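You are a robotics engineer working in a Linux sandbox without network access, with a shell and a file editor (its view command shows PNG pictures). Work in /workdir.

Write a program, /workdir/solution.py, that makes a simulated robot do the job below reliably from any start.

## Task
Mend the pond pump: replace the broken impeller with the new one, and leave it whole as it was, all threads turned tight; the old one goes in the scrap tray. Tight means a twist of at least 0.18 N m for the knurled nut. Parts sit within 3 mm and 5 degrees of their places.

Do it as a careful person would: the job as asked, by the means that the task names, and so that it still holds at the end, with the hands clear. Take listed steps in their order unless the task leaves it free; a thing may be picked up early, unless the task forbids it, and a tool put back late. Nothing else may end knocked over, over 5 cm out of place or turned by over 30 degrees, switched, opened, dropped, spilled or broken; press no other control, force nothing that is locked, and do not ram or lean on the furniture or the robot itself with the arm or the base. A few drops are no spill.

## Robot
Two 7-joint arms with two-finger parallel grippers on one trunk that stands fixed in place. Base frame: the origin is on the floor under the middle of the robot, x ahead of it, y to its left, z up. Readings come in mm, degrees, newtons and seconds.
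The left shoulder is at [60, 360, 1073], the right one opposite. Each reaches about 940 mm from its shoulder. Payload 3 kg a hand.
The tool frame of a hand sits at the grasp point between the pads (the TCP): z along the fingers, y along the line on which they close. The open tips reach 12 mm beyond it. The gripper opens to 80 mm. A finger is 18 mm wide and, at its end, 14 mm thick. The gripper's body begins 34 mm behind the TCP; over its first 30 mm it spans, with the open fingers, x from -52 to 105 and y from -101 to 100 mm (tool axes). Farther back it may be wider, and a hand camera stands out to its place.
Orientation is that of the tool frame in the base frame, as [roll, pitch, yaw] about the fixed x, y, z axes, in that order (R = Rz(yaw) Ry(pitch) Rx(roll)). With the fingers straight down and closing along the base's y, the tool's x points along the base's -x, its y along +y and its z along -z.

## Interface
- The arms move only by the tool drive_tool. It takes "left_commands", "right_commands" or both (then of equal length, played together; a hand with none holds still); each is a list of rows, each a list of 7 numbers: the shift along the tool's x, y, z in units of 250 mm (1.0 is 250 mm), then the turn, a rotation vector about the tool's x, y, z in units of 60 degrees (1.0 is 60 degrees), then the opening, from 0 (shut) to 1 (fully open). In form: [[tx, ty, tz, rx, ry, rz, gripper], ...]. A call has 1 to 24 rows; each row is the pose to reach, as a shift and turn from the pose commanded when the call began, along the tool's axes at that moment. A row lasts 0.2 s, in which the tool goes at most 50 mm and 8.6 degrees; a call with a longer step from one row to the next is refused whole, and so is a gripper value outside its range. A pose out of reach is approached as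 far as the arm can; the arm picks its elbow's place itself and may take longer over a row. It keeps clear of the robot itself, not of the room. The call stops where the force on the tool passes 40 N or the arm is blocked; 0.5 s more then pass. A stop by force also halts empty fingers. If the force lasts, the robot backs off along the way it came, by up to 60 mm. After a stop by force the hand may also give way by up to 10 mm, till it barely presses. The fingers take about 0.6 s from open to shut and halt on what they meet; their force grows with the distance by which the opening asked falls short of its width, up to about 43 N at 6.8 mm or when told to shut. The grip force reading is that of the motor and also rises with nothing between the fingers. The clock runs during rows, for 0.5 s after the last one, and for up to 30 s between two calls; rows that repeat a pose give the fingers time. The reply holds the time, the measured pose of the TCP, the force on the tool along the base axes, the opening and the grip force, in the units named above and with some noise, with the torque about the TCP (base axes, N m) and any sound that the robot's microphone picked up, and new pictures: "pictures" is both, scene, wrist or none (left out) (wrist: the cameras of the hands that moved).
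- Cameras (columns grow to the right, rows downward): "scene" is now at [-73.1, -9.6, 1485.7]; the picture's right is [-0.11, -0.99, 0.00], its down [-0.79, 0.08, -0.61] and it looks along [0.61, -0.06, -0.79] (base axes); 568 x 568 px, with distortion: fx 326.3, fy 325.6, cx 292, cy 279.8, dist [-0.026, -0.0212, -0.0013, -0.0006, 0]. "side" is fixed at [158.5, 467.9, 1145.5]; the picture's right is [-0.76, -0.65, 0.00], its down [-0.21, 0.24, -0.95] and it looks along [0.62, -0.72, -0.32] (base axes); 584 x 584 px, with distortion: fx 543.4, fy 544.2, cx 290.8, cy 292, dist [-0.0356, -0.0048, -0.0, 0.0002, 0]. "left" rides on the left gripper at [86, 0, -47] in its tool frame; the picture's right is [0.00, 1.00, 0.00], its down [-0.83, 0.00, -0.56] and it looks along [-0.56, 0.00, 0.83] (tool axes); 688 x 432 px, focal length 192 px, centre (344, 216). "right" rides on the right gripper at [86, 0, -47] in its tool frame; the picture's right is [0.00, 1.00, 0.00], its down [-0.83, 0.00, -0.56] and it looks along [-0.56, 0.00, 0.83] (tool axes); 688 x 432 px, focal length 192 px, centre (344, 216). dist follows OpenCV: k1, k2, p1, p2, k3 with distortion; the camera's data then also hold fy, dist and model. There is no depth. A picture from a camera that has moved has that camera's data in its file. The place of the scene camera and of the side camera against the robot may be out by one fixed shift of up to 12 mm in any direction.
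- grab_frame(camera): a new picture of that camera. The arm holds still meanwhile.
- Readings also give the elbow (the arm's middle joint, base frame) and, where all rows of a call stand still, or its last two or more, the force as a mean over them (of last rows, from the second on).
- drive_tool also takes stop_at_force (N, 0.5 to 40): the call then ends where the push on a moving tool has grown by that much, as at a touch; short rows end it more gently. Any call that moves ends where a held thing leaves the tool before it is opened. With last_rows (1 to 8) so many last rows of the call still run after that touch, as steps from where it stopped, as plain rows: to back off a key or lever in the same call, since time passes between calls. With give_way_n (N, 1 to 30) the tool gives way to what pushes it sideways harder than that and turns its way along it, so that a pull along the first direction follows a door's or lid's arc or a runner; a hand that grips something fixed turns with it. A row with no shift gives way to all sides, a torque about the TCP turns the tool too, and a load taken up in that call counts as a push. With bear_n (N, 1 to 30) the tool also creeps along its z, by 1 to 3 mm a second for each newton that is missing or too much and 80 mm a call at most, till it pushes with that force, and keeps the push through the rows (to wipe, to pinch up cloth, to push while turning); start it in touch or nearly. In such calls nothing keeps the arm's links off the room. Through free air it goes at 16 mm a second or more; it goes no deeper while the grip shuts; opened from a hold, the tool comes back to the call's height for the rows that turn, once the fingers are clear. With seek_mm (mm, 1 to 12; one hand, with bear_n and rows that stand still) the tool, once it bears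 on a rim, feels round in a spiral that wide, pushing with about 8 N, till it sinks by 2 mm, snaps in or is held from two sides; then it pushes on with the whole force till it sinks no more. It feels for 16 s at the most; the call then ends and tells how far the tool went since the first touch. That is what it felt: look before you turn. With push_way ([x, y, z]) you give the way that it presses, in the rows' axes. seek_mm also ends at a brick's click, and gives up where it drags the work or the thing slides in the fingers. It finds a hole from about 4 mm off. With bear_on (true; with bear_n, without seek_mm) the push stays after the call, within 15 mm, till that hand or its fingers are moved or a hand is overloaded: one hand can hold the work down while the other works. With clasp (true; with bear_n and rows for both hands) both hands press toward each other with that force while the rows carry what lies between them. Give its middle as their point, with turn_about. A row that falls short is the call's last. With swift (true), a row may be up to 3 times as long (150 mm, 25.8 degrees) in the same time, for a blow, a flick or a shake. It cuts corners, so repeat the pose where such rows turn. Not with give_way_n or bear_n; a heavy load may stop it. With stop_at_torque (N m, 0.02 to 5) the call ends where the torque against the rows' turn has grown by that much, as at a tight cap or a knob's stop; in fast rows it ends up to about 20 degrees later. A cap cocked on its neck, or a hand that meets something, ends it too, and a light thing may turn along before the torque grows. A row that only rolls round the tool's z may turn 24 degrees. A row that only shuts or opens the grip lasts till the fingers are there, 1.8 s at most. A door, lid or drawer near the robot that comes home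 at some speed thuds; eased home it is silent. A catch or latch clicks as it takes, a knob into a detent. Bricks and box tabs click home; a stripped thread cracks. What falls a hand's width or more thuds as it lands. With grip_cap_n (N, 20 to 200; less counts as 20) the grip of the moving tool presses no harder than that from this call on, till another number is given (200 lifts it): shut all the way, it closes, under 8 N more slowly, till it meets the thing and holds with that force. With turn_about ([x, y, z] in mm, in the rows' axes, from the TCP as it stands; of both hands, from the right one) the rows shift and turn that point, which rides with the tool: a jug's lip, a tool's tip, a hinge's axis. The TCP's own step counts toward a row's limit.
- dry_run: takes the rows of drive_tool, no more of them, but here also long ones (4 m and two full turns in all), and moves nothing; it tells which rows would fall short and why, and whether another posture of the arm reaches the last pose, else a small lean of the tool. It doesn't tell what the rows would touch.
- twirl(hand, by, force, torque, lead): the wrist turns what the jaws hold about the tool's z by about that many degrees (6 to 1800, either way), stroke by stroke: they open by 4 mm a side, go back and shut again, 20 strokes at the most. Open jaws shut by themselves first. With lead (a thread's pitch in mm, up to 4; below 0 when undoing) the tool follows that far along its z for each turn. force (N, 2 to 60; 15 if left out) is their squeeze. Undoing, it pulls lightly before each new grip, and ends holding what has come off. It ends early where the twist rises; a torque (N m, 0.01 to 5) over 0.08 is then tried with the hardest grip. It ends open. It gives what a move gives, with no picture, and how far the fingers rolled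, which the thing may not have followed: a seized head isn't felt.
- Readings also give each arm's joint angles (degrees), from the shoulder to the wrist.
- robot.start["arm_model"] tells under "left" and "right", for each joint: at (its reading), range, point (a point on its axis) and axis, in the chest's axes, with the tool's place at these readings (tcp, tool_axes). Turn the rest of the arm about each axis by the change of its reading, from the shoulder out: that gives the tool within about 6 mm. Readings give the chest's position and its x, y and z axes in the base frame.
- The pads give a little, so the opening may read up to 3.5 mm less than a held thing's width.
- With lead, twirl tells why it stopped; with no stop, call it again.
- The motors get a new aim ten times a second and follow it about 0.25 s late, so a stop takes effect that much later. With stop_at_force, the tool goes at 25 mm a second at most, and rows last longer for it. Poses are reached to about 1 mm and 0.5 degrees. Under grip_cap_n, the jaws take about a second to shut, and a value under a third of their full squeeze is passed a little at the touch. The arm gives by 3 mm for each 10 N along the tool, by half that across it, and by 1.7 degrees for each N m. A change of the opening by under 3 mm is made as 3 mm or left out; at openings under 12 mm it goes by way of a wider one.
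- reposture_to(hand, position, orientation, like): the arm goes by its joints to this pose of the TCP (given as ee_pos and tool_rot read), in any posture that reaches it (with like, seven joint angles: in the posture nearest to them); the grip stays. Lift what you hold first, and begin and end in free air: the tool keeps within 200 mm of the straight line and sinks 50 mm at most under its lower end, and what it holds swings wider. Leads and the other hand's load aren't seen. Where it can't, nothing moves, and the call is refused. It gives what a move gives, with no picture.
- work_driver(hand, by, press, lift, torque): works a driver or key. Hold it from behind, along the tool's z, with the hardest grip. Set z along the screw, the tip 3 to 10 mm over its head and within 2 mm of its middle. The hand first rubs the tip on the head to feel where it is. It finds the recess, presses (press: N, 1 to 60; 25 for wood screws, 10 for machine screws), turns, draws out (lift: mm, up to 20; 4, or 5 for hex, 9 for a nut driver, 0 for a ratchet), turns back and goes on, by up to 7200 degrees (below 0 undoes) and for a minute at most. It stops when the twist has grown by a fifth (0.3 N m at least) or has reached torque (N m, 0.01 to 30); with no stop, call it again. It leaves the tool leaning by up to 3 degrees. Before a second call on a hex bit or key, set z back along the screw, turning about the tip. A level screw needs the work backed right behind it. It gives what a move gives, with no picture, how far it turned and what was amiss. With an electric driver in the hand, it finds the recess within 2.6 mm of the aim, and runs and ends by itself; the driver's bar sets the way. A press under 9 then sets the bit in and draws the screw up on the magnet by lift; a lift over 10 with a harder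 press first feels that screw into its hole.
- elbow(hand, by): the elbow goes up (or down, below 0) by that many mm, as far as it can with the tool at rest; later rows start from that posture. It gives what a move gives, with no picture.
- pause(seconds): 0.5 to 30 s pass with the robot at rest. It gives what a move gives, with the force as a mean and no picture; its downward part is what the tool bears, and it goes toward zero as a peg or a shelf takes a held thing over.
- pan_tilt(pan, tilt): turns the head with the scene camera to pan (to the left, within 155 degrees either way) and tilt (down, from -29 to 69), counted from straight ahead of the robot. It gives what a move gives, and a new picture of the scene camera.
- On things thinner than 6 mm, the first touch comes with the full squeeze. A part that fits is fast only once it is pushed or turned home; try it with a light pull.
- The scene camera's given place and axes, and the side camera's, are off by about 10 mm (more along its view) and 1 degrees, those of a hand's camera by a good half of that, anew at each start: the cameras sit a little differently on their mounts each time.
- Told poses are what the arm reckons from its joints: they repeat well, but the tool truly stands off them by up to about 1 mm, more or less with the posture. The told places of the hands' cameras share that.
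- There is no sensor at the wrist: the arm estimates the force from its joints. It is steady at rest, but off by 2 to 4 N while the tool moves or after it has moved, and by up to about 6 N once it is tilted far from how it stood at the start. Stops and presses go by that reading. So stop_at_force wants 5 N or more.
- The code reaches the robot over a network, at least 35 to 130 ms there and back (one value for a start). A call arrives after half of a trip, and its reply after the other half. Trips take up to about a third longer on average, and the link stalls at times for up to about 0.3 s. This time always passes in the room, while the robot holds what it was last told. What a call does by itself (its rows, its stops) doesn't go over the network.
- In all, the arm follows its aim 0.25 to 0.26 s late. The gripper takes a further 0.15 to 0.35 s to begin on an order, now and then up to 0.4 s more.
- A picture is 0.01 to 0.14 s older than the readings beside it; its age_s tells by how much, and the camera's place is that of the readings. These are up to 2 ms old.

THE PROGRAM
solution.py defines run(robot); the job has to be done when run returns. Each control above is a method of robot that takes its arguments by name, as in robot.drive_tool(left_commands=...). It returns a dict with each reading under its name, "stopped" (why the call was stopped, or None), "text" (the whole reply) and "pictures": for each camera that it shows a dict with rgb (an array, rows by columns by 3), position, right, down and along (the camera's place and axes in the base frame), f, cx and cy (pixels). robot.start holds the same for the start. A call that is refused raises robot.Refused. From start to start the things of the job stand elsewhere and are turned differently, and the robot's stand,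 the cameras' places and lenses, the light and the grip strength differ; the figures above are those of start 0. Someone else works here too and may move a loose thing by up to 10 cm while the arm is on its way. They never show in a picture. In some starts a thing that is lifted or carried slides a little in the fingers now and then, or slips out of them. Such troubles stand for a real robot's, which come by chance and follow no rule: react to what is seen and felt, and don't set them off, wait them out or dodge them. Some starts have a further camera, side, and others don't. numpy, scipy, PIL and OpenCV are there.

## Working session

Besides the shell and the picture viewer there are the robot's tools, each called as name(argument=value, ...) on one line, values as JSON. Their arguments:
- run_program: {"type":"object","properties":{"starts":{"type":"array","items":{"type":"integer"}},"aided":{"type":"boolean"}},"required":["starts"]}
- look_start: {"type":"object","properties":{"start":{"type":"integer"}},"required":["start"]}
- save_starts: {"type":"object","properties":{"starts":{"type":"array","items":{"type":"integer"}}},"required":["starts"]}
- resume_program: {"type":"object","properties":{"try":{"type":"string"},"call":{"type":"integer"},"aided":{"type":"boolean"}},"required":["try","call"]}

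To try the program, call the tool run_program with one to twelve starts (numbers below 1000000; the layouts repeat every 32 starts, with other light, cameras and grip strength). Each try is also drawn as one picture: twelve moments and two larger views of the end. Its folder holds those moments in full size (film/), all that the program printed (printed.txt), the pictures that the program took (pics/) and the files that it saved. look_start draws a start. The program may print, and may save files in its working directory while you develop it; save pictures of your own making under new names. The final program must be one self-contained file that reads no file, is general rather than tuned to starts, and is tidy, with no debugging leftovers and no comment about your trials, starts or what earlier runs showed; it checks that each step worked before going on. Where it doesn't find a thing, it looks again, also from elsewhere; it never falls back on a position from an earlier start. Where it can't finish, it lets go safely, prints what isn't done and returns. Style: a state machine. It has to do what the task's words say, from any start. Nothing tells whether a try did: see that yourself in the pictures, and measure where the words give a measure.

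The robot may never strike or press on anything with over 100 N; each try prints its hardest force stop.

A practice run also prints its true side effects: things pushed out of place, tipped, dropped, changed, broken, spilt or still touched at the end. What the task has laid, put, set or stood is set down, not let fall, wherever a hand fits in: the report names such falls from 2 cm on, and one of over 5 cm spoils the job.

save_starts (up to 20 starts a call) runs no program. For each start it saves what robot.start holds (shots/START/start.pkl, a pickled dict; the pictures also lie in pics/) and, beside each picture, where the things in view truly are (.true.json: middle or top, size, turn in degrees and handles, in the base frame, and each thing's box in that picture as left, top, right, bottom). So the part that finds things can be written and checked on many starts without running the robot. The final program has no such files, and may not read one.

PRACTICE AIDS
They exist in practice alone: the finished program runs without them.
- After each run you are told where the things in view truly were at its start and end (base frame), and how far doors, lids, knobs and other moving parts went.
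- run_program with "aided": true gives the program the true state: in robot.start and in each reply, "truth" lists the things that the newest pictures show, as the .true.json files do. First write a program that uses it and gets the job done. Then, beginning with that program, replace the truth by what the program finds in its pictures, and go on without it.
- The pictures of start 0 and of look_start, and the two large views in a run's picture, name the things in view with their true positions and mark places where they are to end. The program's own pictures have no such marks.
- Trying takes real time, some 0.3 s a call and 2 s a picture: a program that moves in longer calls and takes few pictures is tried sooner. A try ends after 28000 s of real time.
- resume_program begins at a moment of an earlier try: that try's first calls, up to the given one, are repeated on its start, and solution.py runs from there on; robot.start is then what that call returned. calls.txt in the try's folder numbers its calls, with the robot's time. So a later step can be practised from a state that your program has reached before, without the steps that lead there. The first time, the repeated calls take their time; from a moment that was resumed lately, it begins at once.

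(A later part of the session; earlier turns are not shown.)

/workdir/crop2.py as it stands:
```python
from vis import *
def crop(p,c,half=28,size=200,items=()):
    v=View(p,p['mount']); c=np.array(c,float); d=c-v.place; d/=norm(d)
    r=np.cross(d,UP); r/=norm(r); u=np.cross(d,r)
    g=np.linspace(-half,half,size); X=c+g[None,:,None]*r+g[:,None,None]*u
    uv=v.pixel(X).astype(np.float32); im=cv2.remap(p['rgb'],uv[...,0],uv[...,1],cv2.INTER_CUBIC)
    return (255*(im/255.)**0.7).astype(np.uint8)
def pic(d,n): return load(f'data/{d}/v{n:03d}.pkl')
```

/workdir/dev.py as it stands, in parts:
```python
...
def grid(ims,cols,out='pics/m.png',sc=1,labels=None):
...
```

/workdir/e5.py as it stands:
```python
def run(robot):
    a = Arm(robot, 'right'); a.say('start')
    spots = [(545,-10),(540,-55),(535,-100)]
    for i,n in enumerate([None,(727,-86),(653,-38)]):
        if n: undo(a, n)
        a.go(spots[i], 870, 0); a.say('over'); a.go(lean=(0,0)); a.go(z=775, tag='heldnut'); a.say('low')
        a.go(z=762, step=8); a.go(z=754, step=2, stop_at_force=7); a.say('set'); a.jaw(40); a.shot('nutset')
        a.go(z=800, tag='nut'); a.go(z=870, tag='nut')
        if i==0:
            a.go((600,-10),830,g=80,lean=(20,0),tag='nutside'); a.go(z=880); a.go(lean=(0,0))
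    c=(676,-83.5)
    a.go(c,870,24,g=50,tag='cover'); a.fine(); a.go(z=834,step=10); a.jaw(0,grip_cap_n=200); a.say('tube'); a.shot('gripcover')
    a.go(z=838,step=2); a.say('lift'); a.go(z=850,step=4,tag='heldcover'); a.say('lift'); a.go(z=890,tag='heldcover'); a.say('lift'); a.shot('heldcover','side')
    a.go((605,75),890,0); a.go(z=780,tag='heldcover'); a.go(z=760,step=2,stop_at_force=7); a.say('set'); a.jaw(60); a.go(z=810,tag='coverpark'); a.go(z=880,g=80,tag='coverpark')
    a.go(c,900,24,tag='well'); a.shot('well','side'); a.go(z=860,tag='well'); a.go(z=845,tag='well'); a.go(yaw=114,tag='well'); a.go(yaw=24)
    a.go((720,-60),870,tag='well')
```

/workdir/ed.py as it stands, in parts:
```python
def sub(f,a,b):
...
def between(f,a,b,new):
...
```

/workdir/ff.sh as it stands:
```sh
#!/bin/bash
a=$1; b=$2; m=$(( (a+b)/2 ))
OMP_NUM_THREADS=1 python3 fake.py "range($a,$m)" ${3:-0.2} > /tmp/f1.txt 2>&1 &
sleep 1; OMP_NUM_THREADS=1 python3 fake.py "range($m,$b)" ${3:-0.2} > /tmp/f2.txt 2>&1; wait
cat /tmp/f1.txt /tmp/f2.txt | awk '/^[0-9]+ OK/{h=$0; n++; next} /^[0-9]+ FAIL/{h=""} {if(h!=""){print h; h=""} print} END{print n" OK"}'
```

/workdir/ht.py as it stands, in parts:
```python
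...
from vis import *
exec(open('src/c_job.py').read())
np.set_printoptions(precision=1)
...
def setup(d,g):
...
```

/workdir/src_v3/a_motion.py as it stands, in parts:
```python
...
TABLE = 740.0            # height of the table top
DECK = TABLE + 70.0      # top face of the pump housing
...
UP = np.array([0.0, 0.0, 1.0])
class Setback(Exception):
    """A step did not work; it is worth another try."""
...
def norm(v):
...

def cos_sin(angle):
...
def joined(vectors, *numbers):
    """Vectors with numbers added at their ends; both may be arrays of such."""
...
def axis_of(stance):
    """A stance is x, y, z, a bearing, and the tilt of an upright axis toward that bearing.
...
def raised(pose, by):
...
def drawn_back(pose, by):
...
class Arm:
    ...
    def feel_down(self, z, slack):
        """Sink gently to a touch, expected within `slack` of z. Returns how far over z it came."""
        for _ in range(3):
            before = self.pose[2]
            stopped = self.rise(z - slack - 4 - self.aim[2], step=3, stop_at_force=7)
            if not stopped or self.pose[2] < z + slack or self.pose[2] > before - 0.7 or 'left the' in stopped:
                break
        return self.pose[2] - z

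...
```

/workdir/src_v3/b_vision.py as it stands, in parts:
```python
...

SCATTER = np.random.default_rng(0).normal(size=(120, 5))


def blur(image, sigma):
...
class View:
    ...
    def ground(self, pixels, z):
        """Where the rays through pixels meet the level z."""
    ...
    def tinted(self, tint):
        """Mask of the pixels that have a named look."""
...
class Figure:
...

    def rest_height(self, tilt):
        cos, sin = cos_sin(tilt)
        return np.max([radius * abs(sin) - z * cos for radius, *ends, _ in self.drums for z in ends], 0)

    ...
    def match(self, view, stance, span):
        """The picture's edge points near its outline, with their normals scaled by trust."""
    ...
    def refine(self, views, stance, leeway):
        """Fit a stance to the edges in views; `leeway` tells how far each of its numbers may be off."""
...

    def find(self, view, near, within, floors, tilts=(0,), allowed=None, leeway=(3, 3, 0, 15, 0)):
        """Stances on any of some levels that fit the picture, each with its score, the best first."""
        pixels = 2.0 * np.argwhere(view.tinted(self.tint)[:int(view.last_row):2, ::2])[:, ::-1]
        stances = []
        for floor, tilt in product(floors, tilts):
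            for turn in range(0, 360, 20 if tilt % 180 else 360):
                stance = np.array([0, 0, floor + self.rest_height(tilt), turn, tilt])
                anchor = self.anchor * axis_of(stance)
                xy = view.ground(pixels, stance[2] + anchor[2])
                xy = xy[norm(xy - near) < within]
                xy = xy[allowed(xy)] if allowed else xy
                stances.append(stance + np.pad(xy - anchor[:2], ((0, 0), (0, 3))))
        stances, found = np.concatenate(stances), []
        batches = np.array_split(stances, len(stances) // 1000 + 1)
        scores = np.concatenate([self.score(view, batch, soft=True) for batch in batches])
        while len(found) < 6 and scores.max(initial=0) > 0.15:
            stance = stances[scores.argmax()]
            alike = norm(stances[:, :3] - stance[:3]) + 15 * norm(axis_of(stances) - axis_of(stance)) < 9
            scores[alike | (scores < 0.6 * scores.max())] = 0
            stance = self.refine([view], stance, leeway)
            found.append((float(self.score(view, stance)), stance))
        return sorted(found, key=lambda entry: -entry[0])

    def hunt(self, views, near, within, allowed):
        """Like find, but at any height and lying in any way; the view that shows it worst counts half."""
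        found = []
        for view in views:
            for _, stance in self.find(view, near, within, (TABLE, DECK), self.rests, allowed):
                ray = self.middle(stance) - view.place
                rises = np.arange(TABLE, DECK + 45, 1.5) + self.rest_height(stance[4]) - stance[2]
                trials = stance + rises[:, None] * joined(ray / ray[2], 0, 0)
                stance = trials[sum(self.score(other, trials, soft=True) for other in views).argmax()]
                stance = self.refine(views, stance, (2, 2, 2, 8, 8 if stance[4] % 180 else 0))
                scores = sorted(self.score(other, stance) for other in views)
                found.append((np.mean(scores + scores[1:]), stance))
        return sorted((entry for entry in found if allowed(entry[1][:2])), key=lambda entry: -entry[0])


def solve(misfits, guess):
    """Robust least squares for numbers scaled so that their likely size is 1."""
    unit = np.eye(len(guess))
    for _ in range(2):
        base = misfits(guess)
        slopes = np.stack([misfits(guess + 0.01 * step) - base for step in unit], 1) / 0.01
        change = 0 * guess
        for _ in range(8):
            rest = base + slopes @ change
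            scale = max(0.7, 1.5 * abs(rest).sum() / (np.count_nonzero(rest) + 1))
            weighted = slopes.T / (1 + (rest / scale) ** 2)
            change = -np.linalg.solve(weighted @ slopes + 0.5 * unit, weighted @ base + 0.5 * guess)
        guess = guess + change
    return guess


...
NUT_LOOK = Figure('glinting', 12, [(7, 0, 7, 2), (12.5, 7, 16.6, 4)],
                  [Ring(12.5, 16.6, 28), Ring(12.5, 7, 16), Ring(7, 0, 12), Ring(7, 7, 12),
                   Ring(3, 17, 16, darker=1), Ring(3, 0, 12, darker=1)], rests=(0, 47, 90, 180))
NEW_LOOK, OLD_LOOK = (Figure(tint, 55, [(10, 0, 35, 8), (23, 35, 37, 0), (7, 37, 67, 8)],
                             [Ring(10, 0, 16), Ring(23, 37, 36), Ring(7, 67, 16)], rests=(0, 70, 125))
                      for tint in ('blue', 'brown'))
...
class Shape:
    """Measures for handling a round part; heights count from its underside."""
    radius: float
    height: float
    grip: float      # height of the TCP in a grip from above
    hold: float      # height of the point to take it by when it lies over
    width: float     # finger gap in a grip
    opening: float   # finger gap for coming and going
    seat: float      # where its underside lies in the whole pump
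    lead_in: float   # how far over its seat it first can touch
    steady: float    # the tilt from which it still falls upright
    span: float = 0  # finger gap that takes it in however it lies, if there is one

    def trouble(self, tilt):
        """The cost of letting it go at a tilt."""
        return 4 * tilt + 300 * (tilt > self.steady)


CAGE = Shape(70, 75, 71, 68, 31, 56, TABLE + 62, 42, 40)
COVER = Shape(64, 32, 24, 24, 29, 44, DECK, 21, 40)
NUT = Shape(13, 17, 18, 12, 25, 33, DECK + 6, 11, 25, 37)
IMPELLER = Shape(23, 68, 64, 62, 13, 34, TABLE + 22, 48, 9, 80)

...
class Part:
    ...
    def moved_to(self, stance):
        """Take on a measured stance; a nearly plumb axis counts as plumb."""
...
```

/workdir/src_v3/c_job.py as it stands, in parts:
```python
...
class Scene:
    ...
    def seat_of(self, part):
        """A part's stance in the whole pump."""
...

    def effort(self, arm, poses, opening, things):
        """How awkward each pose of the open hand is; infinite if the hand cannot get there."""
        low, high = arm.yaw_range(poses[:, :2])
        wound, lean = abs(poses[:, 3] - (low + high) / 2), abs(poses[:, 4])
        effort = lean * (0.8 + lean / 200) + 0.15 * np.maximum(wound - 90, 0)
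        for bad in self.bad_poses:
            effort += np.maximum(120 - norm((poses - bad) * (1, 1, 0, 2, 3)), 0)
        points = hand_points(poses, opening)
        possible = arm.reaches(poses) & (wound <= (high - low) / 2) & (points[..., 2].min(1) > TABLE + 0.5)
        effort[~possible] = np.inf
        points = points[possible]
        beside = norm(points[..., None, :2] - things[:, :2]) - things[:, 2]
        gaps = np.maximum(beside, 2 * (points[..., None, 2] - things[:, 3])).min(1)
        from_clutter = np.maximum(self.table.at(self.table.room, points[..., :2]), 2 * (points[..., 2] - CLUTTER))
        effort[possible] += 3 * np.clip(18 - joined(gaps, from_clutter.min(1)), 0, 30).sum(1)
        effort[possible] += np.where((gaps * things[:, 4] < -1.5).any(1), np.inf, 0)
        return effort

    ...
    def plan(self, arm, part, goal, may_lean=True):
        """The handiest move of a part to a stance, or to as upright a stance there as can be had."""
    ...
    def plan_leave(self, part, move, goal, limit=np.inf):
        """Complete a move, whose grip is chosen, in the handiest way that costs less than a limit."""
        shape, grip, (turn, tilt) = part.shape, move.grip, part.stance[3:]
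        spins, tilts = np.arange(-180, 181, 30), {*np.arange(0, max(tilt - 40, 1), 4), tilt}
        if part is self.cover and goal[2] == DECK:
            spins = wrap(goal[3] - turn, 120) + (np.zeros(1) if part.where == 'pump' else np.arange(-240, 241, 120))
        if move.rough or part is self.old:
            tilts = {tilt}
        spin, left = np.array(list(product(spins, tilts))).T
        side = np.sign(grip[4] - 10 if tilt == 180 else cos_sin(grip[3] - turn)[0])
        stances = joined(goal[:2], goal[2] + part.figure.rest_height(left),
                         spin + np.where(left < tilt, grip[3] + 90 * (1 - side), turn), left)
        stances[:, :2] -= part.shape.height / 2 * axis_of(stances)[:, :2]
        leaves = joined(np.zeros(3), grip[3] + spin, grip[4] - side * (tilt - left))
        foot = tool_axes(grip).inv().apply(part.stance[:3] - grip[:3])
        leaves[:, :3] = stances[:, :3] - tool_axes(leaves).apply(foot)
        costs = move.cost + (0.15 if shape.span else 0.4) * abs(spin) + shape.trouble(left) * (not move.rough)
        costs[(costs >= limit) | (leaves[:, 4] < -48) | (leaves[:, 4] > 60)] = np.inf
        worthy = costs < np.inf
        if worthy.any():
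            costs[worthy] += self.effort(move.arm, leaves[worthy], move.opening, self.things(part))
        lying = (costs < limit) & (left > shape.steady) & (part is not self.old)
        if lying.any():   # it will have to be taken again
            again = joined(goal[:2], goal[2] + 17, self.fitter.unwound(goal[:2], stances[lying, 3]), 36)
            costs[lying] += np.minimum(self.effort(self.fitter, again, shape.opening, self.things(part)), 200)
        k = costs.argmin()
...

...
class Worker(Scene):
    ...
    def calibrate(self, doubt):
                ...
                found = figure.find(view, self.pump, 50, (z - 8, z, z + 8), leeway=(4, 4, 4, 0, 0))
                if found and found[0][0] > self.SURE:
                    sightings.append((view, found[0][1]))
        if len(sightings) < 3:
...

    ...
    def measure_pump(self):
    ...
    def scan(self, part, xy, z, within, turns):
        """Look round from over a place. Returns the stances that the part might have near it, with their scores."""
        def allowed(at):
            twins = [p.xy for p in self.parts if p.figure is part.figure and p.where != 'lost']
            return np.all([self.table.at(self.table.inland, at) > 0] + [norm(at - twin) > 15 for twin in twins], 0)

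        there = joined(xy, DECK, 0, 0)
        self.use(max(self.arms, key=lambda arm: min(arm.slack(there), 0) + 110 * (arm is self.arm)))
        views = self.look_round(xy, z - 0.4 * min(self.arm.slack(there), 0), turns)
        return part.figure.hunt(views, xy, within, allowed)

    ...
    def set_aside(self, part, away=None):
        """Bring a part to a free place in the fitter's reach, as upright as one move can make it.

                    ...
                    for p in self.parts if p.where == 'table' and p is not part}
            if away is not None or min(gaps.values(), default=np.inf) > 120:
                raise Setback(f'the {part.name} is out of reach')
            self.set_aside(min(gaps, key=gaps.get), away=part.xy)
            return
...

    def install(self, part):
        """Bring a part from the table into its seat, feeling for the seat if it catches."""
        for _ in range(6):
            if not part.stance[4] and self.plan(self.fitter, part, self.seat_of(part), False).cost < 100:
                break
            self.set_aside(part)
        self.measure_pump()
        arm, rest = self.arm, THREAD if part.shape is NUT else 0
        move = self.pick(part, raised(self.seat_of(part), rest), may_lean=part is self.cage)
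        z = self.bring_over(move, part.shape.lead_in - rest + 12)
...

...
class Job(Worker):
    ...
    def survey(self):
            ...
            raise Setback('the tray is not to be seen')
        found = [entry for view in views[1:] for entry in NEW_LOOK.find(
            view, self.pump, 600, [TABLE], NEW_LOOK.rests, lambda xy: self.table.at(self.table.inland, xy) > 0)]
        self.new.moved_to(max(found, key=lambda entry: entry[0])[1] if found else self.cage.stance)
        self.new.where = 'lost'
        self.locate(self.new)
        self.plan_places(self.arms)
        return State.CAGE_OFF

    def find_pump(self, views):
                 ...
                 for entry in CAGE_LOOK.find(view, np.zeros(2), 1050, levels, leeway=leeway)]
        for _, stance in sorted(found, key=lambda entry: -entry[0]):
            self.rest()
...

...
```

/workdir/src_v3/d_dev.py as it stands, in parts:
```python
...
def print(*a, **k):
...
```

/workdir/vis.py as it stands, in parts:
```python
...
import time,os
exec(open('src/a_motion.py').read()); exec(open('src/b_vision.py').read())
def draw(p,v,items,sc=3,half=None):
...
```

```bash
cd /workdir && cat > /tmp/e.py <<'EOF'
import sys; sys.path.insert(0,'.')
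from ed import *
A,B,C='src/a_motion.py','src/b_vision.py','src/c_job.py'
sub(A,"step=3, stop_at_force=7)","step=2, stop_at_force=7)")
sub(B,"SCATTER = np.random.default_rng(0).normal(size=(120, 5))\n","SCATTER = np.random.default_rng(0).normal(size=(120, 5))\nTUMBLE = np.random.default_rng(0).uniform(size=(6000, 5))\n")
between(B,"    def find(self, view, near","def solve(",'''    def find(self, view, near, within, floors, tilts=(0,), allowed=None, leeway=(3, 3, 0, 15, 0)):
        """Stances on any of some levels that fit the picture, each with its score, the best first.

        `allowed` tells, for points and the place of an eye, whether the thing could be seen there.
        """
        pixels = 2.0 * np.argwhere(view.tinted(self.tint)[:int(view.last_row):2, ::2])[:, ::-1]
        stances = []
        for floor, tilt in product(floors, tilts):
            z = floor + self.rest_height(tilt) + self.anchor * cos_sin(tilt)[0]
            middles = joined(view.ground(pixels, z), z)
            middles = middles[norm(middles[:, :2] - near) < within]
            middles = middles[allowed(middles, view.place)] if allowed else middles
            stances += [self.about(middles, turn, tilt) for turn in range(0, 360, 20 if tilt % 180 else 360)]
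        stances, found = np.concatenate(stances), []
        batches = np.array_split(stances, len(stances) // 1000 + 1)
        scores = np.concatenate([self.score(view, batch, soft=True) for batch in batches])
        while len(found) < 6 and scores.max(initial=0) > 0.15:
            stance = stances[scores.argmax()]
            alike = norm(stances[:, :3] - stance[:3]) + 15 * norm(axis_of(stances) - axis_of(stance)) < 9
            scores[alike | (scores < 0.6 * scores.max())] = 0
            stance = self.refine([view], stance, leeway)
            found.append((float(self.score(view, stance)), stance))
        return best_first(found)

    def fit_best(self, views, trials):
        """The best of some stances, fitted, with its score; the view that shows it worst counts half."""
        stance = trials[sum(self.score(view, trials, soft=True) for view in views).argmax()]
        stance = self.refine(views, stance, (2, 2, 2, 8, 8 if stance[4] % 180 else 0))
        scores = sorted(self.score(view, stance) for view in views)
        return np.mean(scores + scores[1:]), stance

    def hunt(self, views, near, within, allowed):
        """Like find, but in several views, at any height, and lying or leaning in any way."""
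        found, tumbled = [], []
        for view in views:
            for _, stance in self.find(view, near, within, (TABLE, DECK), self.rests, allowed):
                ray = self.middle(stance) - view.place
                rises = np.arange(TABLE, DECK + 45, 1.5) + self.rest_height(stance[4]) - stance[2]
                found.append(self.fit_best(views, stance + rises[:, None] * joined(ray / ray[2], 0, 0)))
        for middle in [self.middle(stance) for _, stance in best_first(found)]:
            if len(tumbled) < 3 and allowed(middle, middle) and all(norm(middle - other) > 5 for other in tumbled):
                tumbled.append(middle)
                trials = self.about(middle + 9 * (TUMBLE[:, :3] - 0.5), 360 * TUMBLE[:, 3], max(self.rests) * TUMBLE[:, 4])
                score, stance = self.fit_best(views, trials)
                found.append((score - 0.03, stance))   # leaning is less likely than lying
        return best_first(entry for entry in found if allowed(self.middle(entry[1]), self.middle(entry[1])))


def best_first(found):
    return sorted(found, key=lambda entry: -entry[0])


''')
sub(B,'''    def rest_height(self, tilt):''','''    def about(self, middle, turn, tilt):
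        """Its stance with its middle at a point."""
        return drawn_back(joined(middle, turn, tilt), -self.anchor)

    def rest_height(self, tilt):''')
between(C,"        def allowed(at):\n            twins","        there = joined(xy, DECK, 0, 0)","")
sub(C,"return part.figure.hunt(views, xy, within, allowed)","return part.figure.hunt(views, xy, within, self.in_sight)")
sub(C,'''    def effort(self, arm, poses, opening, things):''','''    def in_sight(self, points, eye):
        """Whether points lie over the table, neither in nor behind anything that is known."""
        things, free = self.things(), self.table.at(self.table.inland, points[..., :2]) > 0
        for share in np.linspace(0, 0.6, 16):
            at = (points + share * (eye - points))[..., None, :]
            depth = np.minimum(things[:, 2] - norm(at[..., :2] - things[:, :2]), things[:, 3] - at[..., 2])
            free = free & (depth * things[:, 4] < 3).all(-1)
        return free

    def effort(self, arm, poses, opening, things):''')
sub(C,'''        found = [entry for view in views[1:] for entry in NEW_LOOK.find(
            view, self.pump, 600, [TABLE], NEW_LOOK.rests, lambda xy: self.table.at(self.table.inland, xy) > 0)]
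        self.new.moved_to(max(found, key=lambda entry: entry[0])[1] if found else self.cage.stance)
        self.new.where = 'lost'
''','''        self.new.where = 'lost'
        found = best_first(entry for view in views[1:]
                           for entry in NEW_LOOK.find(view, self.pump, 600, [TABLE], NEW_LOOK.rests, self.in_sight))
        self.new.moved_to(found[0][1] if found else self.cage.stance)
''')
sub(C,"for _, stance in sorted(found, key=lambda entry: -entry[0]):","for _, stance in best_first(found):")
EOF
python3 /tmp/e.py && time OMP_NUM_THREADS=1 python3 ht.py "t=='glinting' and len(g)==3 and ('start53' in d or 'start39' in d)" | cut -c1-170
```

```text
020_start39 58x3 glint 13s 0.57 [ 727.6 -246. 755.4] t138 | err 1.5 t134 next 0.00
020_start39 65x3 glint 9s 0.38 [718.9 -72.2 811.2] t0 | no truth
020_start39 73x3 glint 9s 0.33 [652.9 -55.4 815.6] t41 | no truth
020_start39 80x3 glint 8s 0.32 [653.4 -54.9 815.9] t41 | no truth
020_start39 85x3 glint 11s 0.27 [735.4 -16.3 815.5] t41 | no truth
020_start39 90x3 glint 13s 0.48 [828.8 286.5 766.4] t40 | no truth
020_start39 95x3 glint 12s 0.58 [ 727.9 -246.3 755.3] t134 | err 1.3 t134 next 0.12
020_start39 104x3 glint 7s 0.31 [ 751.4 -293.5 746.3] t57 | err 53.5 t134 next 0.24 BAD [728.0, -246.0, 754.0]
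020_start39 107x3 glint 10s 0.30 [ 785.3 -523.8 831.1] t49 | no truth
020_start39 110x3 glint 8s 0.33 [ 725.6 -607.5 771.3] t84 | no truth
020_start39 115x3 glint 8s 0.33 [709.9 -73.8 814. ] t0 | no truth
020_start39 121x3 glint 8s 0.35 [653.3 -55.4 814.6] t38 | no truth
020_start39 126x3 glint 11s 0.28 [794.6 -51.9 748.5] t52 | no truth
020_start39 131x3 glint 14s 0.47 [830.6 283.4 768.8] t23 | no truth
020_start39 134x3 glint 14s 0.45 [832.2 286.5 760.4] t9 | no truth
020_start39 139x3 glint 12s 0.59 [ 727.8 -246.3 755.3] t134 | err 1.4 t134 next 0.20
020_start39 148x3 glint 12s 0.75 [ 727.6 -246.3 755.3] t137 | err 1.4 t134 next 0.00
020_start39 154x3 glint 9s 0.65 [ 641.3 -300. 749.2] t180 | no truth
020_start39 158x3 glint 10s 0.63 [ 624.5 -291. 749.6] t180 | no truth
020_start39 162x3 glint 10s 0.61 [ 652.2 -283.2 749.3] t180 | err 1.5 t180 next 0.00
020_start39 166x3 glint 10s 0.63 [ 627. -292.3 749.4] t180 | err 1.6 t180 next 0.00
020_start39 170x3 glint 10s 0.65 [ 650.7 -280.7 749.5] t180 | no truth
020_start39 174x3 glint 10s 0.64 [ 626.1 -294.7 749.5] t180 | err 1.6 t180 next 0.00
020_start39 183x3 glint 10s 0.63 [ 663.5 -219.5 749.4] t180 | err 1.6 t180 next 0.00
020_start39 187x3 glint 9s 0.67 [ 663.4 -304.9 748.9] t0 | err 1.1 t0 next 0.00
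020_start53 21x3 glint 10s 0.53 [716.8 195.6 813.3] t41 | err 45.2 t90 next 0.33 BAD [716.0, 238.0, 829.0]
real	2m19.232s
user	4m22.211s
sys	0m8.316s
```

```bash
cd /workdir && cat > /tmp/v.py <<'EOF'
import sys; sys.path.insert(0,'.')
from ht import *
from crop2 import crop
j,P,V=setup('data/020_start53',[21,22,23])
for q in j.parts: print(q.name,q.where,q.stance)
print(j.pump,[j.seat_of(n)[:2] for n in j.nuts], P[0]['read']['left_ee_pos'])
for t in P[0]['truth']: print(t['name'],t.get('centre'),t.get('tilt'),t['yaw'])
grid([crop(p,(716,215,820),55,400) for p in P],3)
EOF
python3 /tmp/v.py
```

```text
strainer cage table [762. 588. 740.   0.   0.]
pump cover pump [708.8 212.  810.  -46.2   0. ]
knurled nut lost [706.2 238.3 740.    0.    0. ]
knurled nut pump [723.1 261.  816.  -46.2   0. ]
knurled nut pump [659.3 199.8 816.  -46.2   0. ]
broken impeller pump [708.8 212.  762.  -46.2   0. ]
new impeller table [ 578.9  492.3  787.9 -166.7  129.4]
[708.8 212. ] [array([744.1, 175.2]), array([723.1, 261. ]), array([659.3, 199.8])] [712.0, 211.1, 914.4]
pump housing [724.0, 217.0, 783.0] 0 -46.0
new impeller [553.0, 486.0, 765.0] 128 -120.0
pump cover [709.0, 212.0, 826.0] 0 -46.0
knurled nut [716.0, 238.0, 829.0] 90 166.0
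knurled nut [723.0, 261.0, 824.0] 0 -46.0
knurled nut [660.0, 200.0, 824.0] 0 -46.0
strainer cage [762.0, 588.0, 777.0] 0 -46.0
broken impeller [709.0, 212.0, 796.0] 0 -46.0
scrap tray None None -78.0
scrap tray [829.0, -29.0, 755.0] 0 -78.0
parts board [661.0, 515.0, 753.0] 0 -71.0
leaflet [1019.0, 391.0, 873.0] 0 -77.0
```

View /workdir/pics/m.png

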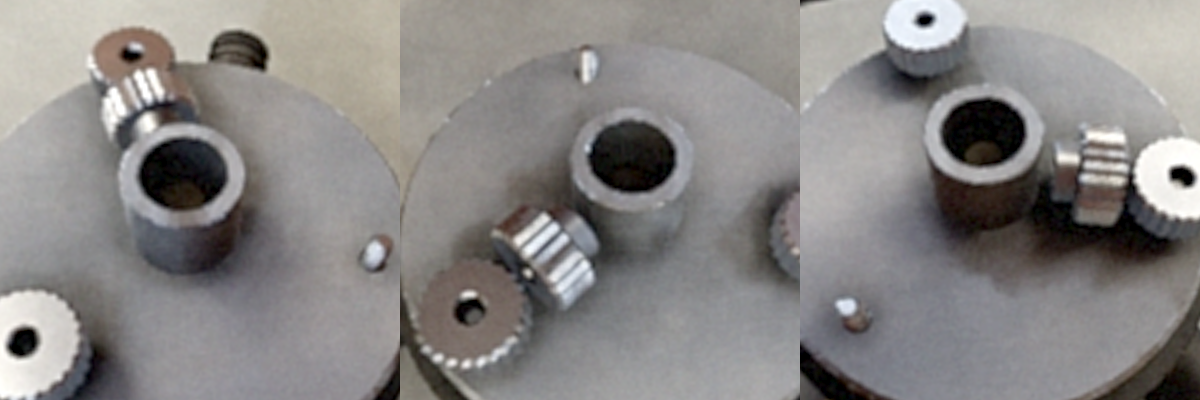

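```bash
cd /workdir && cat > /tmp/v.py <<'EOF'
import sys; sys.path.insert(0,'.')
from ht import *
j,P,V=setup('data/020_start53',[21,22,23])
F=NUT_LOOK
tr=F.about(np.array([717,241,829])+9*(TUMBLE[:,:3]-.5),360*TUMBLE[:,3],180*TUMBLE[:,4])
c,s=F.fit_best(V,tr); print(c,s,[F.score(v,s) for v in V],[F.score(v,s,True) for v in V],[j.in_sight(F.middle(s),v.place) for v in V])
for v in V:
    print([(round(c,2),F.middle(s),s[4]) for c,s in F.find(v,np.array([712,211]),60,(TABLE,DECK),F.rests,j.in_sight)])
for c,s in F.hunt(V,np.array([712,211]),60,j.in_sight)[:5]: print(c,s,[F.score(v,s).round(2) for v in V])
EOF
python3 /tmp/v.py
```

```text
0.3482494158517759 [714.2 230.3 828.4  73.   86.2] [np.float64(0.26689939352065556), np.float64(0.27947514235076704), np.float64(0.45769870051834494)] [np.float64(0.22304904512849394), np.float64(0.23382988710088007), np.float64(0.3167611694356768)] [np.True_, np.True_, np.True_]
[(0.54, array([713.8, 193.9, 823.3]), np.float64(47.0)), (0.51, array([713.3, 195.9, 823.3]), np.float64(47.0)), (0.48, array([714.1, 197.9, 823.3]), np.float64(47.0)), (0.48, array([663.9, 185.3, 822. ]), np.float64(0.0)), (0.45, array([714. , 197.1, 822. ]), np.float64(0.0)), (0.43, array([663.3, 187.4, 823.3]), np.float64(47.0))]
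[(0.41, array([710.6, 235.8, 823.3]), np.float64(47.0)), (0.4, array([708.6, 231.3, 823.3]), np.float64(47.0)), (0.39, array([729. , 229.6, 823.3]), np.float64(47.0)), (0.38, array([710.6, 231.5, 823.3]), np.float64(47.0)), (0.35, array([714.1, 236.2, 823.3]), np.float64(47.0)), (0.33, array([715.4, 231.2, 823.3]), np.float64(47.0))]
[(0.46, array([711.2, 268.2, 822.5]), np.float64(90.0)), (0.45, array([744.7, 170.1, 823.3]), np.float64(47.0)), (0.42, array([747.4, 171.7, 822. ]), np.float64(0.0)), (0.42, array([723.8, 205. , 823.3]), np.float64(47.0)), (0.4, array([745.5, 175.3, 823.3]), np.float64(47.0)), (0.39, array([746.3, 174.8, 823.3]), np.float64(47.0))]
0.5296579912479691 [719.6 190.7 806.9 119.7  41.1] [np.float64(0.52), np.float64(0.65), np.float64(0.32)]
0.5264658450279549 [719.1 190.7 807.6 117.6  42.2] [np.float64(0.51), np.float64(0.65), np.float64(0.32)]
0.44567602557531283 [717.1 192.1 804.  109.5  30.7] [np.float64(0.49), np.float64(0.51), np.float64(0.38)]
0.432969931401454 [714.8 199.1 805.7   0.    0. ] [np.float64(0.46), np.float64(0.59), np.float64(0.07)]
0.365211703443559 [724.3 202.2 806.5 190.2  38.4] [np.float64(0.41), np.float64(0.44), np.float64(0.12)]
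```

```bash
cd /workdir && cat > /tmp/e.py <<'EOF'
import sys; sys.path.insert(0,'.')
from ed import *
A,B,C='src/a_motion.py','src/b_vision.py','src/c_job.py'
between(B,"    def hunt(self, views","def best_first(",'''    def hunt(self, views, near, within, allowed):
        """Like find, but in several views, at any height, and lying or leaning in any way."""
        def has_room(entry):
            inside = self.middle(entry[1]) - 6 * UP
            return allowed(inside, inside)

        found, middles = [], []
        for view in views:
            for _, stance in self.find(view, near, within, (TABLE, DECK), self.rests, allowed):
                ray = self.middle(stance) - view.place
                rises = np.arange(TABLE, DECK + 45, 1.5) + self.rest_height(stance[4]) - stance[2]
                found.append(self.fit_best(views, stance + rises[:, None] * joined(ray / ray[2], 0, 0)))
        for _, stance in best_first(filter(has_room, found)):
            if all(norm(self.middle(stance) - other) > 5 for other in middles):
                middles.append(self.middle(stance))
        for middle in middles[:3]:
            trials = self.about(middle + 9 * (TUMBLE[:, :3] - 0.5), 360 * TUMBLE[:, 3], self.rests[-1] * TUMBLE[:, 4])
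            score, stance = self.fit_best(views, trials)
            found.append((score - 0.03, stance))   # leaning is less likely than lying
        return best_first(filter(has_room, found))


''')
sub(C,"(depth * things[:, 4] < 3)","(depth * things[:, 4] < 4.5)")
# tipping points
sub(B,"    steady: float    # the tilt from which it still falls upright\n","    tipping: tuple   # the tilts beyond which it falls on its side, and on its head\n")
sub(B,"300 * (tilt > self.steady)","300 * np.searchsorted(self.tipping, tilt)")
sub(B,"TABLE + 62, 42, 40)","TABLE + 62, 42, (40,))")
sub(B,"DECK, 21, 40)","DECK, 21, (40,))")
sub(B,"DECK + 6, 11, 25, 37)","DECK + 6, 11, (25, 108), 37)")
sub(B,"TABLE + 22, 48, 9, 80)","TABLE + 22, 48, (9,), 80)")
sub(C,"(left > shape.steady)","(left > shape.tipping[0])")
sub(C,'''            self.set_aside(part)
        self.measure_pump()''','''            self.set_aside(part)
        else:
            raise Setback(f'the {part.name} cannot be set upright')
        self.measure_pump()''')
sub(C,'''            if away is not None or min(gaps.values(), default=np.inf) > 120:
''','''            if away is not None or min(gaps.values(), default=np.inf) > 120:
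                part.where = 'lost'
''')
EOF
python3 /tmp/e.py && grep -n steady src/*.py fake.py; (time OMP_NUM_THREADS=1 python3 ht.py "len(g)==3" > /tmp/h1.txt) 2>&1 | grep real; grep -c . /tmp/h1.txt; grep 'BAD\|no truth' /tmp/h1.txt | cut -c1-170
```

```text
real	7m12.953s
93
020_start33 36x3 brown 6s 0.31 [652.6 136.6 841.1] t129 | no truth
020_start33 39x3 brown 5s 0.39 [655.2 146.7 819.3] t35 | no truth
020_start39 65x3 glint 9s 0.26 [656.4 -62.7 816.3] t44 | no truth
020_start39 73x3 glint 9s 0.33 [652.9 -55.4 815.6] t41 | no truth
020_start39 80x3 glint 8s 0.32 [653.4 -54.9 815.9] t41 | no truth
020_start39 85x3 glint 11s 0.25 [730.4 -9.2 823.8] t84 | no truth
020_start39 90x3 glint 14s 0.48 [828.8 286.5 766.4] t40 | no truth
020_start39 104x3 glint 7s 0.31 [ 751.4 -293.5 746.3] t57 | err 53.5 t134 next 0.24 BAD [728.0, -246.0, 754.0]
020_start39 107x3 glint 10s 0.30 [ 785.3 -523.8 831.1] t49 | no truth
020_start39 110x3 glint 9s 0.33 [ 725.6 -607.5 771.3] t84 | no truth
020_start39 115x3 glint 9s 0.28 [656.6 -51.8 816.1] t44 | no truth
020_start39 121x3 glint 9s 0.24 [ 746.3 -102.1 820. ] t50 | no truth
020_start39 126x3 glint 11s 0.28 [794.6 -51.9 748.5] t52 | no truth
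020_start39 131x3 glint 15s 0.47 [830.6 283.4 768.8] t23 | no truth
020_start39 134x3 glint 15s 0.45 [832.2 286.5 760.4] t9 | no truth
020_start39 154x3 glint 9s 0.65 [ 641.3 -300. 749.2] t180 | no truth
020_start39 158x3 glint 10s 0.63 [ 624.5 -291. 749.6] t180 | no truth
020_start39 170x3 glint 10s 0.65 [ 650.7 -280.7 749.5] t180 | no truth
020_start53 21x3 glint 10s 0.39 [716. 195.3 823.9] t76 | err 43.0 t90 next 0.31 BAD [716.0, 238.0, 829.0]
```

```bash
cd /workdir && python3 - <<'EOF'
import re
def rd(f):
    D={}
    for l in open(f):
        m=re.match(r'(\S+ \S+) (\w+) (\d+)s ([\d.]+) \[.*?\] t(\d+) \| err ([\d.]+) t(\d+) next ([\d.]+)',l)
        if m: D[m.group(1)]=(m.group(2),float(m.group(4)),int(m.group(5)),float(m.group(6)),int(m.group(7)),float(m.group(8)))
    return D
a,b=rd('/tmp/h0.txt'),rd('/tmp/h1.txt')
for k in a:
    if k not in b: print('missing',k); continue
    if abs(a[k][1]-b[k][1])>0.03 or abs(a[k][2]-b[k][2])>2 or abs(a[k][3]-b[k][3])>0.5 or b[k][5]>0.35: print(k,a[k],b[k])
EOF
(time OMP_NUM_THREADS=1 python3 ht.py "len(g)==2 and g[0]<100 and (t=='glinting' or g[0]%3==0)" > /tmp/h2.txt) 2>&1 | grep real; grep -c . /tmp/h2.txt; grep 'BAD\|no truth' /tmp/h2.txt | cut -c1-170
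```

```text
020_start33 26x3 ('dark', 0.71, 5, 1.9, 4, 0.34) ('dark', 0.79, 4, 1.4, 4, 0.36)
020_start39 58x3 ('glint', 0.46, 48, 6.5, 134, 0.0) ('glint', 0.57, 138, 1.5, 134, 0.0)
020_start39 95x3 ('glint', 0.46, 40, 4.4, 134, 0.12) ('glint', 0.58, 134, 1.3, 134, 0.12)
020_start39 139x3 ('glint', 0.42, 48, 1.4, 134, 0.2) ('glint', 0.59, 134, 1.4, 134, 0.2)
020_start39 148x3 ('glint', 0.7, 39, 1.1, 134, 0.0) ('glint', 0.75, 137, 1.4, 134, 0.0)
020_start46 66x3 ('glint', 0.74, 0, 1.0, 0, 0.0) ('glint', 0.75, 4, 1.0, 0, 0.0)
020_start53 21x3 ('glint', 0.53, 42, 44.8, 90, 0.37) ('glint', 0.39, 76, 43.0, 90, 0.31)
real	6m59.901s
34
020_start25 49x2 glint 29s 0.49 [704.5 543.8 765.9] t56 | err 129.4 t0 next 0.00 BAD [686.0, 417.0, 748.0]
020_start33 42x2 brown 4s 0.41 [ 607.5 -162.9 759. ] t73 | no truth
020_start39 63x2 glint 24s 0.53 [796.2 -15.6 781.4] t49 | no truth
020_start39 71x2 glint 24s 0.55 [793.4 -17.7 785.3] t77 | no truth
020_start39 78x2 glint 25s 0.55 [793.4 -17.6 785.4] t77 | no truth
020_start39 83x2 glint 20s 0.59 [795.3 -16. 782. ] t47 | no truth
020_start39 88x2 glint 19s 0.65 [830.1 289.4 762.8] t47 | no truth
020_start39 98x2 glint 22s 0.42 [790.6 -16. 779.9] t38 | err 239.8 t134 next 0.40 BAD [728.0, -246.0, 754.0]
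020_start53 19x2 glint 25s 0.52 [754.1 289.9 777.2] t40 | err 82.6 t90 next 0.47 BAD [716.0, 238.0, 829.0]
```

```bash
cd /workdir && for d in data/01[6-9]_* data/020_*; do echo -n "$d "; python3 - "$d" <<'EOF'
import sys,re
t=open(sys.argv[1]+'/log.txt').read()
for n in ('strainer cage','pump cover','pump housing'):
    y=re.findall(n+r' \[[^\]]*\] y(-?\d+)',t)
    if y: print(n.split()[1],y[0],y[-1],end=' | ')
print()
EOF
done; ls runs/020_start58; cat runs/020_start58/printed.txt | tail -20
```

```text
data/016_start0 cage -123 -123 | cover -123 -123 | housing -123 -123 | 
data/016_start13 cage -80 -80 | cover -80 -80 | housing -80 -80 | 
data/016_start2 cage -138 -138 | cover -138 -138 | housing -138 -138 | 
data/016_start21 cage -46 -46 | cover -46 -46 | housing -46 -46 | 
data/016_start22 cage -124 -123 | cover -124 -124 | housing -124 -124 | 
data/016_start26 cage -82 -82 | cover -82 -82 | housing -82 -82 | 
data/016_start3 cage -60 -60 | cover -60 -60 | housing -60 -60 | 
data/016_start9 cage -98 -98 | cover -98 -97 | housing -98 -97 | 
data/017_start33 cage -85 -85 | cover -85 -85 | housing -85 -85 | 
data/017_start36 cage -104 -104 | cover -104 -105 | housing -104 -104 | 
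data/017_start37 cage -139 -139 | cover -139 -139 | housing -139 -139 | 
data/017_start38 cage -92 -92 | cover -92 -91 | housing -92 -91 | 
data/017_start39 cage -65 -65 | cover -65 -67 | housing -65 -67 | 
data/017_start40 cage -59 -59 | cover -59 -60 | housing -59 -60 | 
data/017_start42 cage -98 -100 | cover -98 -99 | housing -98 -98 | 
data/017_start43 cage -97 -97 | cover -97 -98 | housing -97 -98 | 
data/017_start44 cage -104 -104 | cover -104 -104 | housing -104 -103 | 
data/017_start46 cage -110 -110 | cover -110 -110 | housing -110 -110 | 
data/017_start47 cage -79 -79 | cover -79 -80 | housing -79 -80 | 
data/017_start48 cage -85 -84 | cover -85 -85 | housing -85 -85 | 
data/020_start13 cage -80 -80 | cover -80 -81 | housing -80 -81 | 
data/020_start25 cage -73 -73 | cover -73 -73 | housing -73 -74 | 
data/020_start33 cage -85 -85 | cover -85 -85 | housing -85 -85 | 
data/020_start37 cage -139 -139 | cover -139 -140 | housing -139 -140 | 
data/020_start39 cage -65 -67 | cover -65 -66 | housing -65 -66 | 
data/020_start40 cage -59 -59 | cover -59 -58 | housing -59 -58 | 
data/020_start43 cage -97 -97 | cover -97 -98 | housing -97 -98 | 
data/020_start46 cage -110 -111 | cover -110 -110 | housing -110 -111 | 
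data/020_start51 cage -140 -135 | cover -140 -140 | housing -140 -140 | 
data/020_start53 cage -46 -46 | cover -46 -46 | housing -46 -46 | 
data/020_start58 cage -82 -82 | cover -82 -82 | housing -82 -82 | 
data/020_start62 cage -57 -57 | cover -57 -56 | housing -57 -56 | 
calls.txt
film
film.png
log.txt
printed.txt
solution.py
Trying to undo the nuts: the knurled nut slipped out of the fingers.
Trying to put the broken impeller in the tray: the broken impeller slipped out of the fingers.
Trying to seat the new impeller: the new impeller slipped out of the fingers.
The pump is mended.
```

```bash
cd /workdir && cat > /tmp/e.py <<'EOF'
import sys; sys.path.insert(0,'.')
from ed import *
A,B,C='src/a_motion.py','src/b_vision.py','src/c_job.py'
sub(C,"        if found and found[0][0] > self.SURE:\n            self.note_stance","        if found and found[0][0] > self.SURE + 0.04 * (part.shape is NUT):   # much looks a little like a nut\n            self.note_stance")
EOF
python3 /tmp/e.py; time ./ff.sh 0 32 0 | tail -8; time ./ff.sh 0 32 0.2 | grep 'FAIL\|OK$' | cut -c1-200
```

```text
          for entry in NEW_LOOK.find(view, self.pump, 600, [TABLE], NEW_LOOK.rests, self.in_sight))
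                       ~~~~~~~~~~~~~^^^^^^^^^^^^^^^^^^^^^^^^^^^^^^^^^^^^^^^^^^^^^^^^^^^^^^^^^^^^^^
        File "/workdir/fake.py", line 141, in ffind
          C=[c+joined(W.rng.normal(size=2)*0.15,0,0,0) for c in C if norm(fig.middle(c)[:2]-near)<within and (not allowed or allowed(c[:2])) and norm(c[:2]-
                                                                                                                             ~~~~~~~^^^^^^^
      TypeError: Scene.in_sight() missing 1 required positional argument: 'eye'
      
 OK
0 FAIL 13 calls 9 pics 33s cpu 0
1 FAIL 13 calls 9 pics 33s cpu 0
2 FAIL 13 calls 9 pics 34s cpu 0
3 FAIL 13 calls 9 pics 33s cpu 0
4 FAIL 13 calls 9 pics 34s cpu 0
5 FAIL 13 calls 9 pics 34s cpu 0
6 FAIL 13 calls 9 pics 34s cpu 0
7 FAIL 13 calls 9 pics 33s cpu 0
8 FAIL 13 calls 9 pics 34s cpu 0
9 FAIL 13 calls 9 pics 34s cpu 0
10 FAIL 13 calls 9 pics 34s cpu 0
11 FAIL 13 calls 9 pics 34s cpu 0
12 FAIL 13 calls 9 pics 34s cpu 0
13 FAIL 13 calls 9 pics 33s cpu 0
14 FAIL 13 calls 9 pics 34s cpu 0
15 FAIL 13 calls 9 pics 33s cpu 0
16 FAIL 13 calls 9 pics 33s cpu 0
17 FAIL 13 calls 9 pics 34s cpu 0
18 FAIL 13 calls 9 pics 34s cpu 0
19 FAIL 13 calls 9 pics 34s cpu 0
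20 FAIL 13 calls 9 pics 34s cpu 0
21 FAIL 13 calls 9 pics 34s cpu 0
22 FAIL 13 calls 9 pics 34s cpu 0
23 FAIL 13 calls 9 pics 34s cpu 0
24 FAIL 13 calls 9 pics 33s cpu 0
25 FAIL 13 calls 9 pics 34s cpu 0
26 FAIL 13 calls 9 pics 34s cpu 0
27 FAIL 13 calls 9 pics 33s cpu 0
28 FAIL 13 calls 9 pics 33s cpu 0
29 FAIL 13 calls 9 pics 34s cpu 0
30 FAIL 13 calls 9 pics 34s cpu 0
31 FAIL 13 calls 9 pics 33s cpu 0
 OK
real	0m4.083s
user	0m5.418s
sys	0m0.405s

real	0m4.093s
user	0m5.591s
sys	0m0.351s
```

```bash
cd /workdir && sed -n 128,160p fake.py | cut -c1-260
```

```text
                for n,(x,y,r,top) in th:
                    if ((norm(pts[:,:2]-(x,y))<r)&(pts[:,2]<top-0.5)).any(): s.note(f'hand hits {n}')
            a['p'],a['R']=p,R
            if stop: return s.reply(h,stop,"is now the measured one\n",bool(pictures))
        if s.slip and not s.moved and not a['held'] and s.rng.random()<0.02:
            L=[o for o in s.parts if o.where=='table' and o.name!='old' and norm(o.p-a['p'])>170]
            if L: o=L[s.rng.integers(len(L))]; s.drop(o,50); s.moved=1; s.note(f'(moved {o.name} to {o.st})')
        return s.reply(h,None,text,bool(pictures))
class FView:
    def __init__(s,p,mount=None): s.p=p['p']
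    def remount(s,m): pass
def ffind(fig,view,near,within,floors,tilts=(0,),allowed=None,leeway=None):
    C=[joined(W.pump,TABLE,0,0)] if fig is HOUSING_LOOK else [q.st for q in W.parts if q.fig is fig and q.where!='hand']
    C=[c+joined(W.rng.normal(size=2)*0.15,0,0,0) for c in C if norm(fig.middle(c)[:2]-near)<within and (not allowed or allowed(c[:2])) and norm(c[:2]-view.p[:2])<(view.p[2]-TABLE+47)*2.2
       and (floors is None or min(abs(c[2]-fig.rest_height(c[4])-f) for f in floors)<8 and min(abs(c[4]-t) for t in tilts)<15)]
    return [(0.8,c) for c in sorted(C,key=lambda c:norm(c[:2]-near))]
def fturn(views,mid,feat): return (W.parts[1].st[3] if feat[0][0] is HOLE_LOOK else W.turn)%120,0.8
def fmap(s,view,pump):
    G=s.GRID; s.inland=np.maximum(W.inland(G),0); bare=(s.inland>0)&(norm(G-W.pump)>100)&(norm(G-W.tray)>80)&(norm(G-W.board)>58)&(norm(G-W.parts[6].p[:2])>30)&((G-W.pump)@heading(W.ty)<270)
    for k in (1.1,1.2,1.3): bare&=norm(G-(view.p[:2]-(86,0))*(1-k)-W.pump*k)>70*k
    s.room=s.CELL*ndimage.distance_transform_edt(bare)
sol.View=FView; Figure.find=ffind; Figure.hunt=lambda f,views,near,within,allowed:ffind(f,views[0],near,within,None,allowed=allowed); Figure.refine=lambda f,v,st,l:st
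sol.find_turn=fturn; sol.find_mount=lambda f,si,st,d:(np.zeros(6),si[0][1]); TableMap.__init__=fmap; TableMap.add=lambda s,v:None; TableMap.find_tray=lambda s,v:W.tray.copy()
if __name__=='__main__':
    import io,contextlib
    for n in eval(sys.argv[1]):
        v=len(sys.argv)>3; W=Fake(n,float(sys.argv[2]),v); W.job=Job(W); out=io.StringIO(); t0=time.time()
        with contextlib.redirect_stdout(sys.stdout if v else out):
            try: W.job.run()
            except Exception: print(traceback.format_exc(-4))
        ok=all(q.where=='pump' and abs(q.p[2]-q.shape.seat)<0.1 for q in W.parts if q.name!='old') and norm(W.parts[5].p[:2]-W.tray)<50 and norm(W.pump-W.home)<20
        print(n,'OK' if ok else 'FAIL',f'{W.calls} calls {W.pics} pics {W.t:.0f}s cpu {time.time()-t0:.0f}')
        for l in W.notes+list(dict.fromkeys(l for l in out.getvalue().splitlines() if 'is mended' not in l)):
```

```bash
cd /workdir && sed -i 's/allowed(c\[:2\])/allowed(fig.middle(c)-6*UP,fig.middle(c)-6*UP)/' fake.py; time ./ff.sh 0 32 0 | tail -8; time ./ff.sh 0 32 0.2 | grep 'FAIL\|OK$' | cut -c1-200
```

```text
21 OK 480 calls 68 pics 974s cpu 11
      hand hits board @new_in.install.set_aside.pick.reach_round
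      hand hits board @new_in.install.set_aside.pick.reach_round.creep
      hand hits board @new_in.install.set_aside.pick.shut_on.jaws
22 FAIL 1002 calls 255 pics 1874s cpu 47
      Trying to press the cage on: the strainer cage cannot be set upright.
      Not done: press the cage on
30 OK
9 FAIL 285 calls 79 pics 616s cpu 12
18 FAIL 445 calls 100 pics 921s cpu 10
19 FAIL 189 calls 34 pics 416s cpu 5
20 FAIL 1004 calls 260 pics 1899s cpu 51
22 FAIL 1055 calls 282 pics 1986s cpu 49
27 OK
real	3m27.210s
user	5m8.329s
sys	0m6.847s

real	5m51.383s
user	9m21.485s
sys	0m8.656s
```

```bash
cd /workdir && cat > /tmp/e.py <<'EOF'
import sys; sys.path.insert(0,'.')
from ed import *
A,B,C='src/a_motion.py','src/b_vision.py','src/c_job.py'
sub(C,'''        for _ in range(6):
            if not part.stance[4] and self.plan(self.fitter, part, self.seat_of(part), False).cost < 100:
''','''        may_lean = part is self.cage
        for bearable in range(100, 700, 100):
            if not part.stance[4] and self.plan(self.fitter, part, self.seat_of(part), may_lean).cost < bearable:
''')
sub(C,"raised(self.seat_of(part), rest), may_lean=part is self.cage)","raised(self.seat_of(part), rest), may_lean)")
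sub(C,"cannot be set upright","cannot be set upright within reach")
EOF
python3 /tmp/e.py; ./ff.sh 0 32 0 | tail -12;  cat /tmp/f1.txt /tmp/f2.txt | awk '/^[0-9]/{printf "%s:%s ",$1,$3}'; echo; ./ff.sh 0 32 0.2 | grep 'FAIL\|OK$' | cut -c1-200
```

```text
21 OK 480 calls 68 pics 974s cpu 11
      hand hits board @new_in.install.set_aside.pick.reach_round
      hand hits board @new_in.install.set_aside.pick.reach_round.creep
      hand hits board @new_in.install.set_aside.pick.shut_on.jaws
32 OK
0:454 1:452 2:472 3:474 4:452 5:436 6:453 7:480 8:480 9:483 10:452 11:447 12:452 13:452 14:453 15:451 16:455 17:471 18:471 19:473 20:472 21:480 22:482 23:453 24:455 25:440 26:451 27:454 28:452 29:475 30:440 31:454 
9 FAIL 285 calls 79 pics 616s cpu 11
18 FAIL 445 calls 100 pics 921s cpu 10
19 FAIL 189 calls 34 pics 416s cpu 5
29 OK
```

```bash
cd /workdir && cat /tmp/f1.txt /tmp/f2.txt | awk '/^[0-9]+ /{p=($2=="FAIL")} p' | cut -c1-200; cat src/[a-e]_*.py > solution.py
```

```text
9 FAIL 285 calls 79 pics 616s cpu 11
      (moved new to [923.3 381.9 740.  -66.4   0. ]) @survey.calibrate.look_round.look.travel
      (slip cage to [741.2 445.1 740.   14.4   0. ]) @cage_off.put.bring_over.travel
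      hand hits cage @free_hand.jaws
      (slip new to [933.7 425.7 784.2 -96.1 125. ]) @new_in.install.set_aside.put.bring_over.travel
      Trying to take the cage off: the strainer cage slipped out of the fingers.
      Trying to seat the new impeller: the new impeller slipped out of the fingers.
      Trying to seat the new impeller: the new impeller is out of reach.
      Not done: seat the new impeller; seat the cover; turn the nuts tight; slide the pump back to its place; press the cage on
18 FAIL 445 calls 100 pics 921s cpu 10
      (moved new to [682.3 234.2 740.  -86.2   0. ]) @cage_off.put.let_go.jaws
      (slip nut to [ 830.8   17.8  752.5 -147.9   90. ]) @nuts_on.install
      Trying to seat the new impeller: the new impeller is not where it was.
      Trying to turn the nuts tight: the knurled nut slipped out of the fingers.
      Trying to turn the nuts tight: the knurled nut is out of reach.
      Not done: turn the nuts tight; slide the pump back to its place; press the cage on
19 FAIL 189 calls 34 pics 416s cpu 5
      (slip cage to [734.9 361.2 740.   67.5   0. ]) @cage_off.put.bring_over.travel
      (moved cage to [ 786.8  497.2  740.  -113.9    0. ]) @pump_near.drag_pump.jaws
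      nut hits cage @nuts_off.put.bring_over.travel
      hand hits cage @nuts_off.put.bring_over.travel
      (slip nut to [756.7 737.2 756.6 -99.2 180. ]) @nuts_off.put.bring_over.travel
      Trying to take the cage off: the strainer cage slipped out of the fingers.
      Trying to undo the nuts: the knurled nut slipped out of the fingers.
      Trying to take the cover off: there is no free place for the pump cover.
      Not done: take the cover off; put the broken impeller in the tray; seat the new impeller; seat the cover; turn the nuts tight; slide the pump back to 
```

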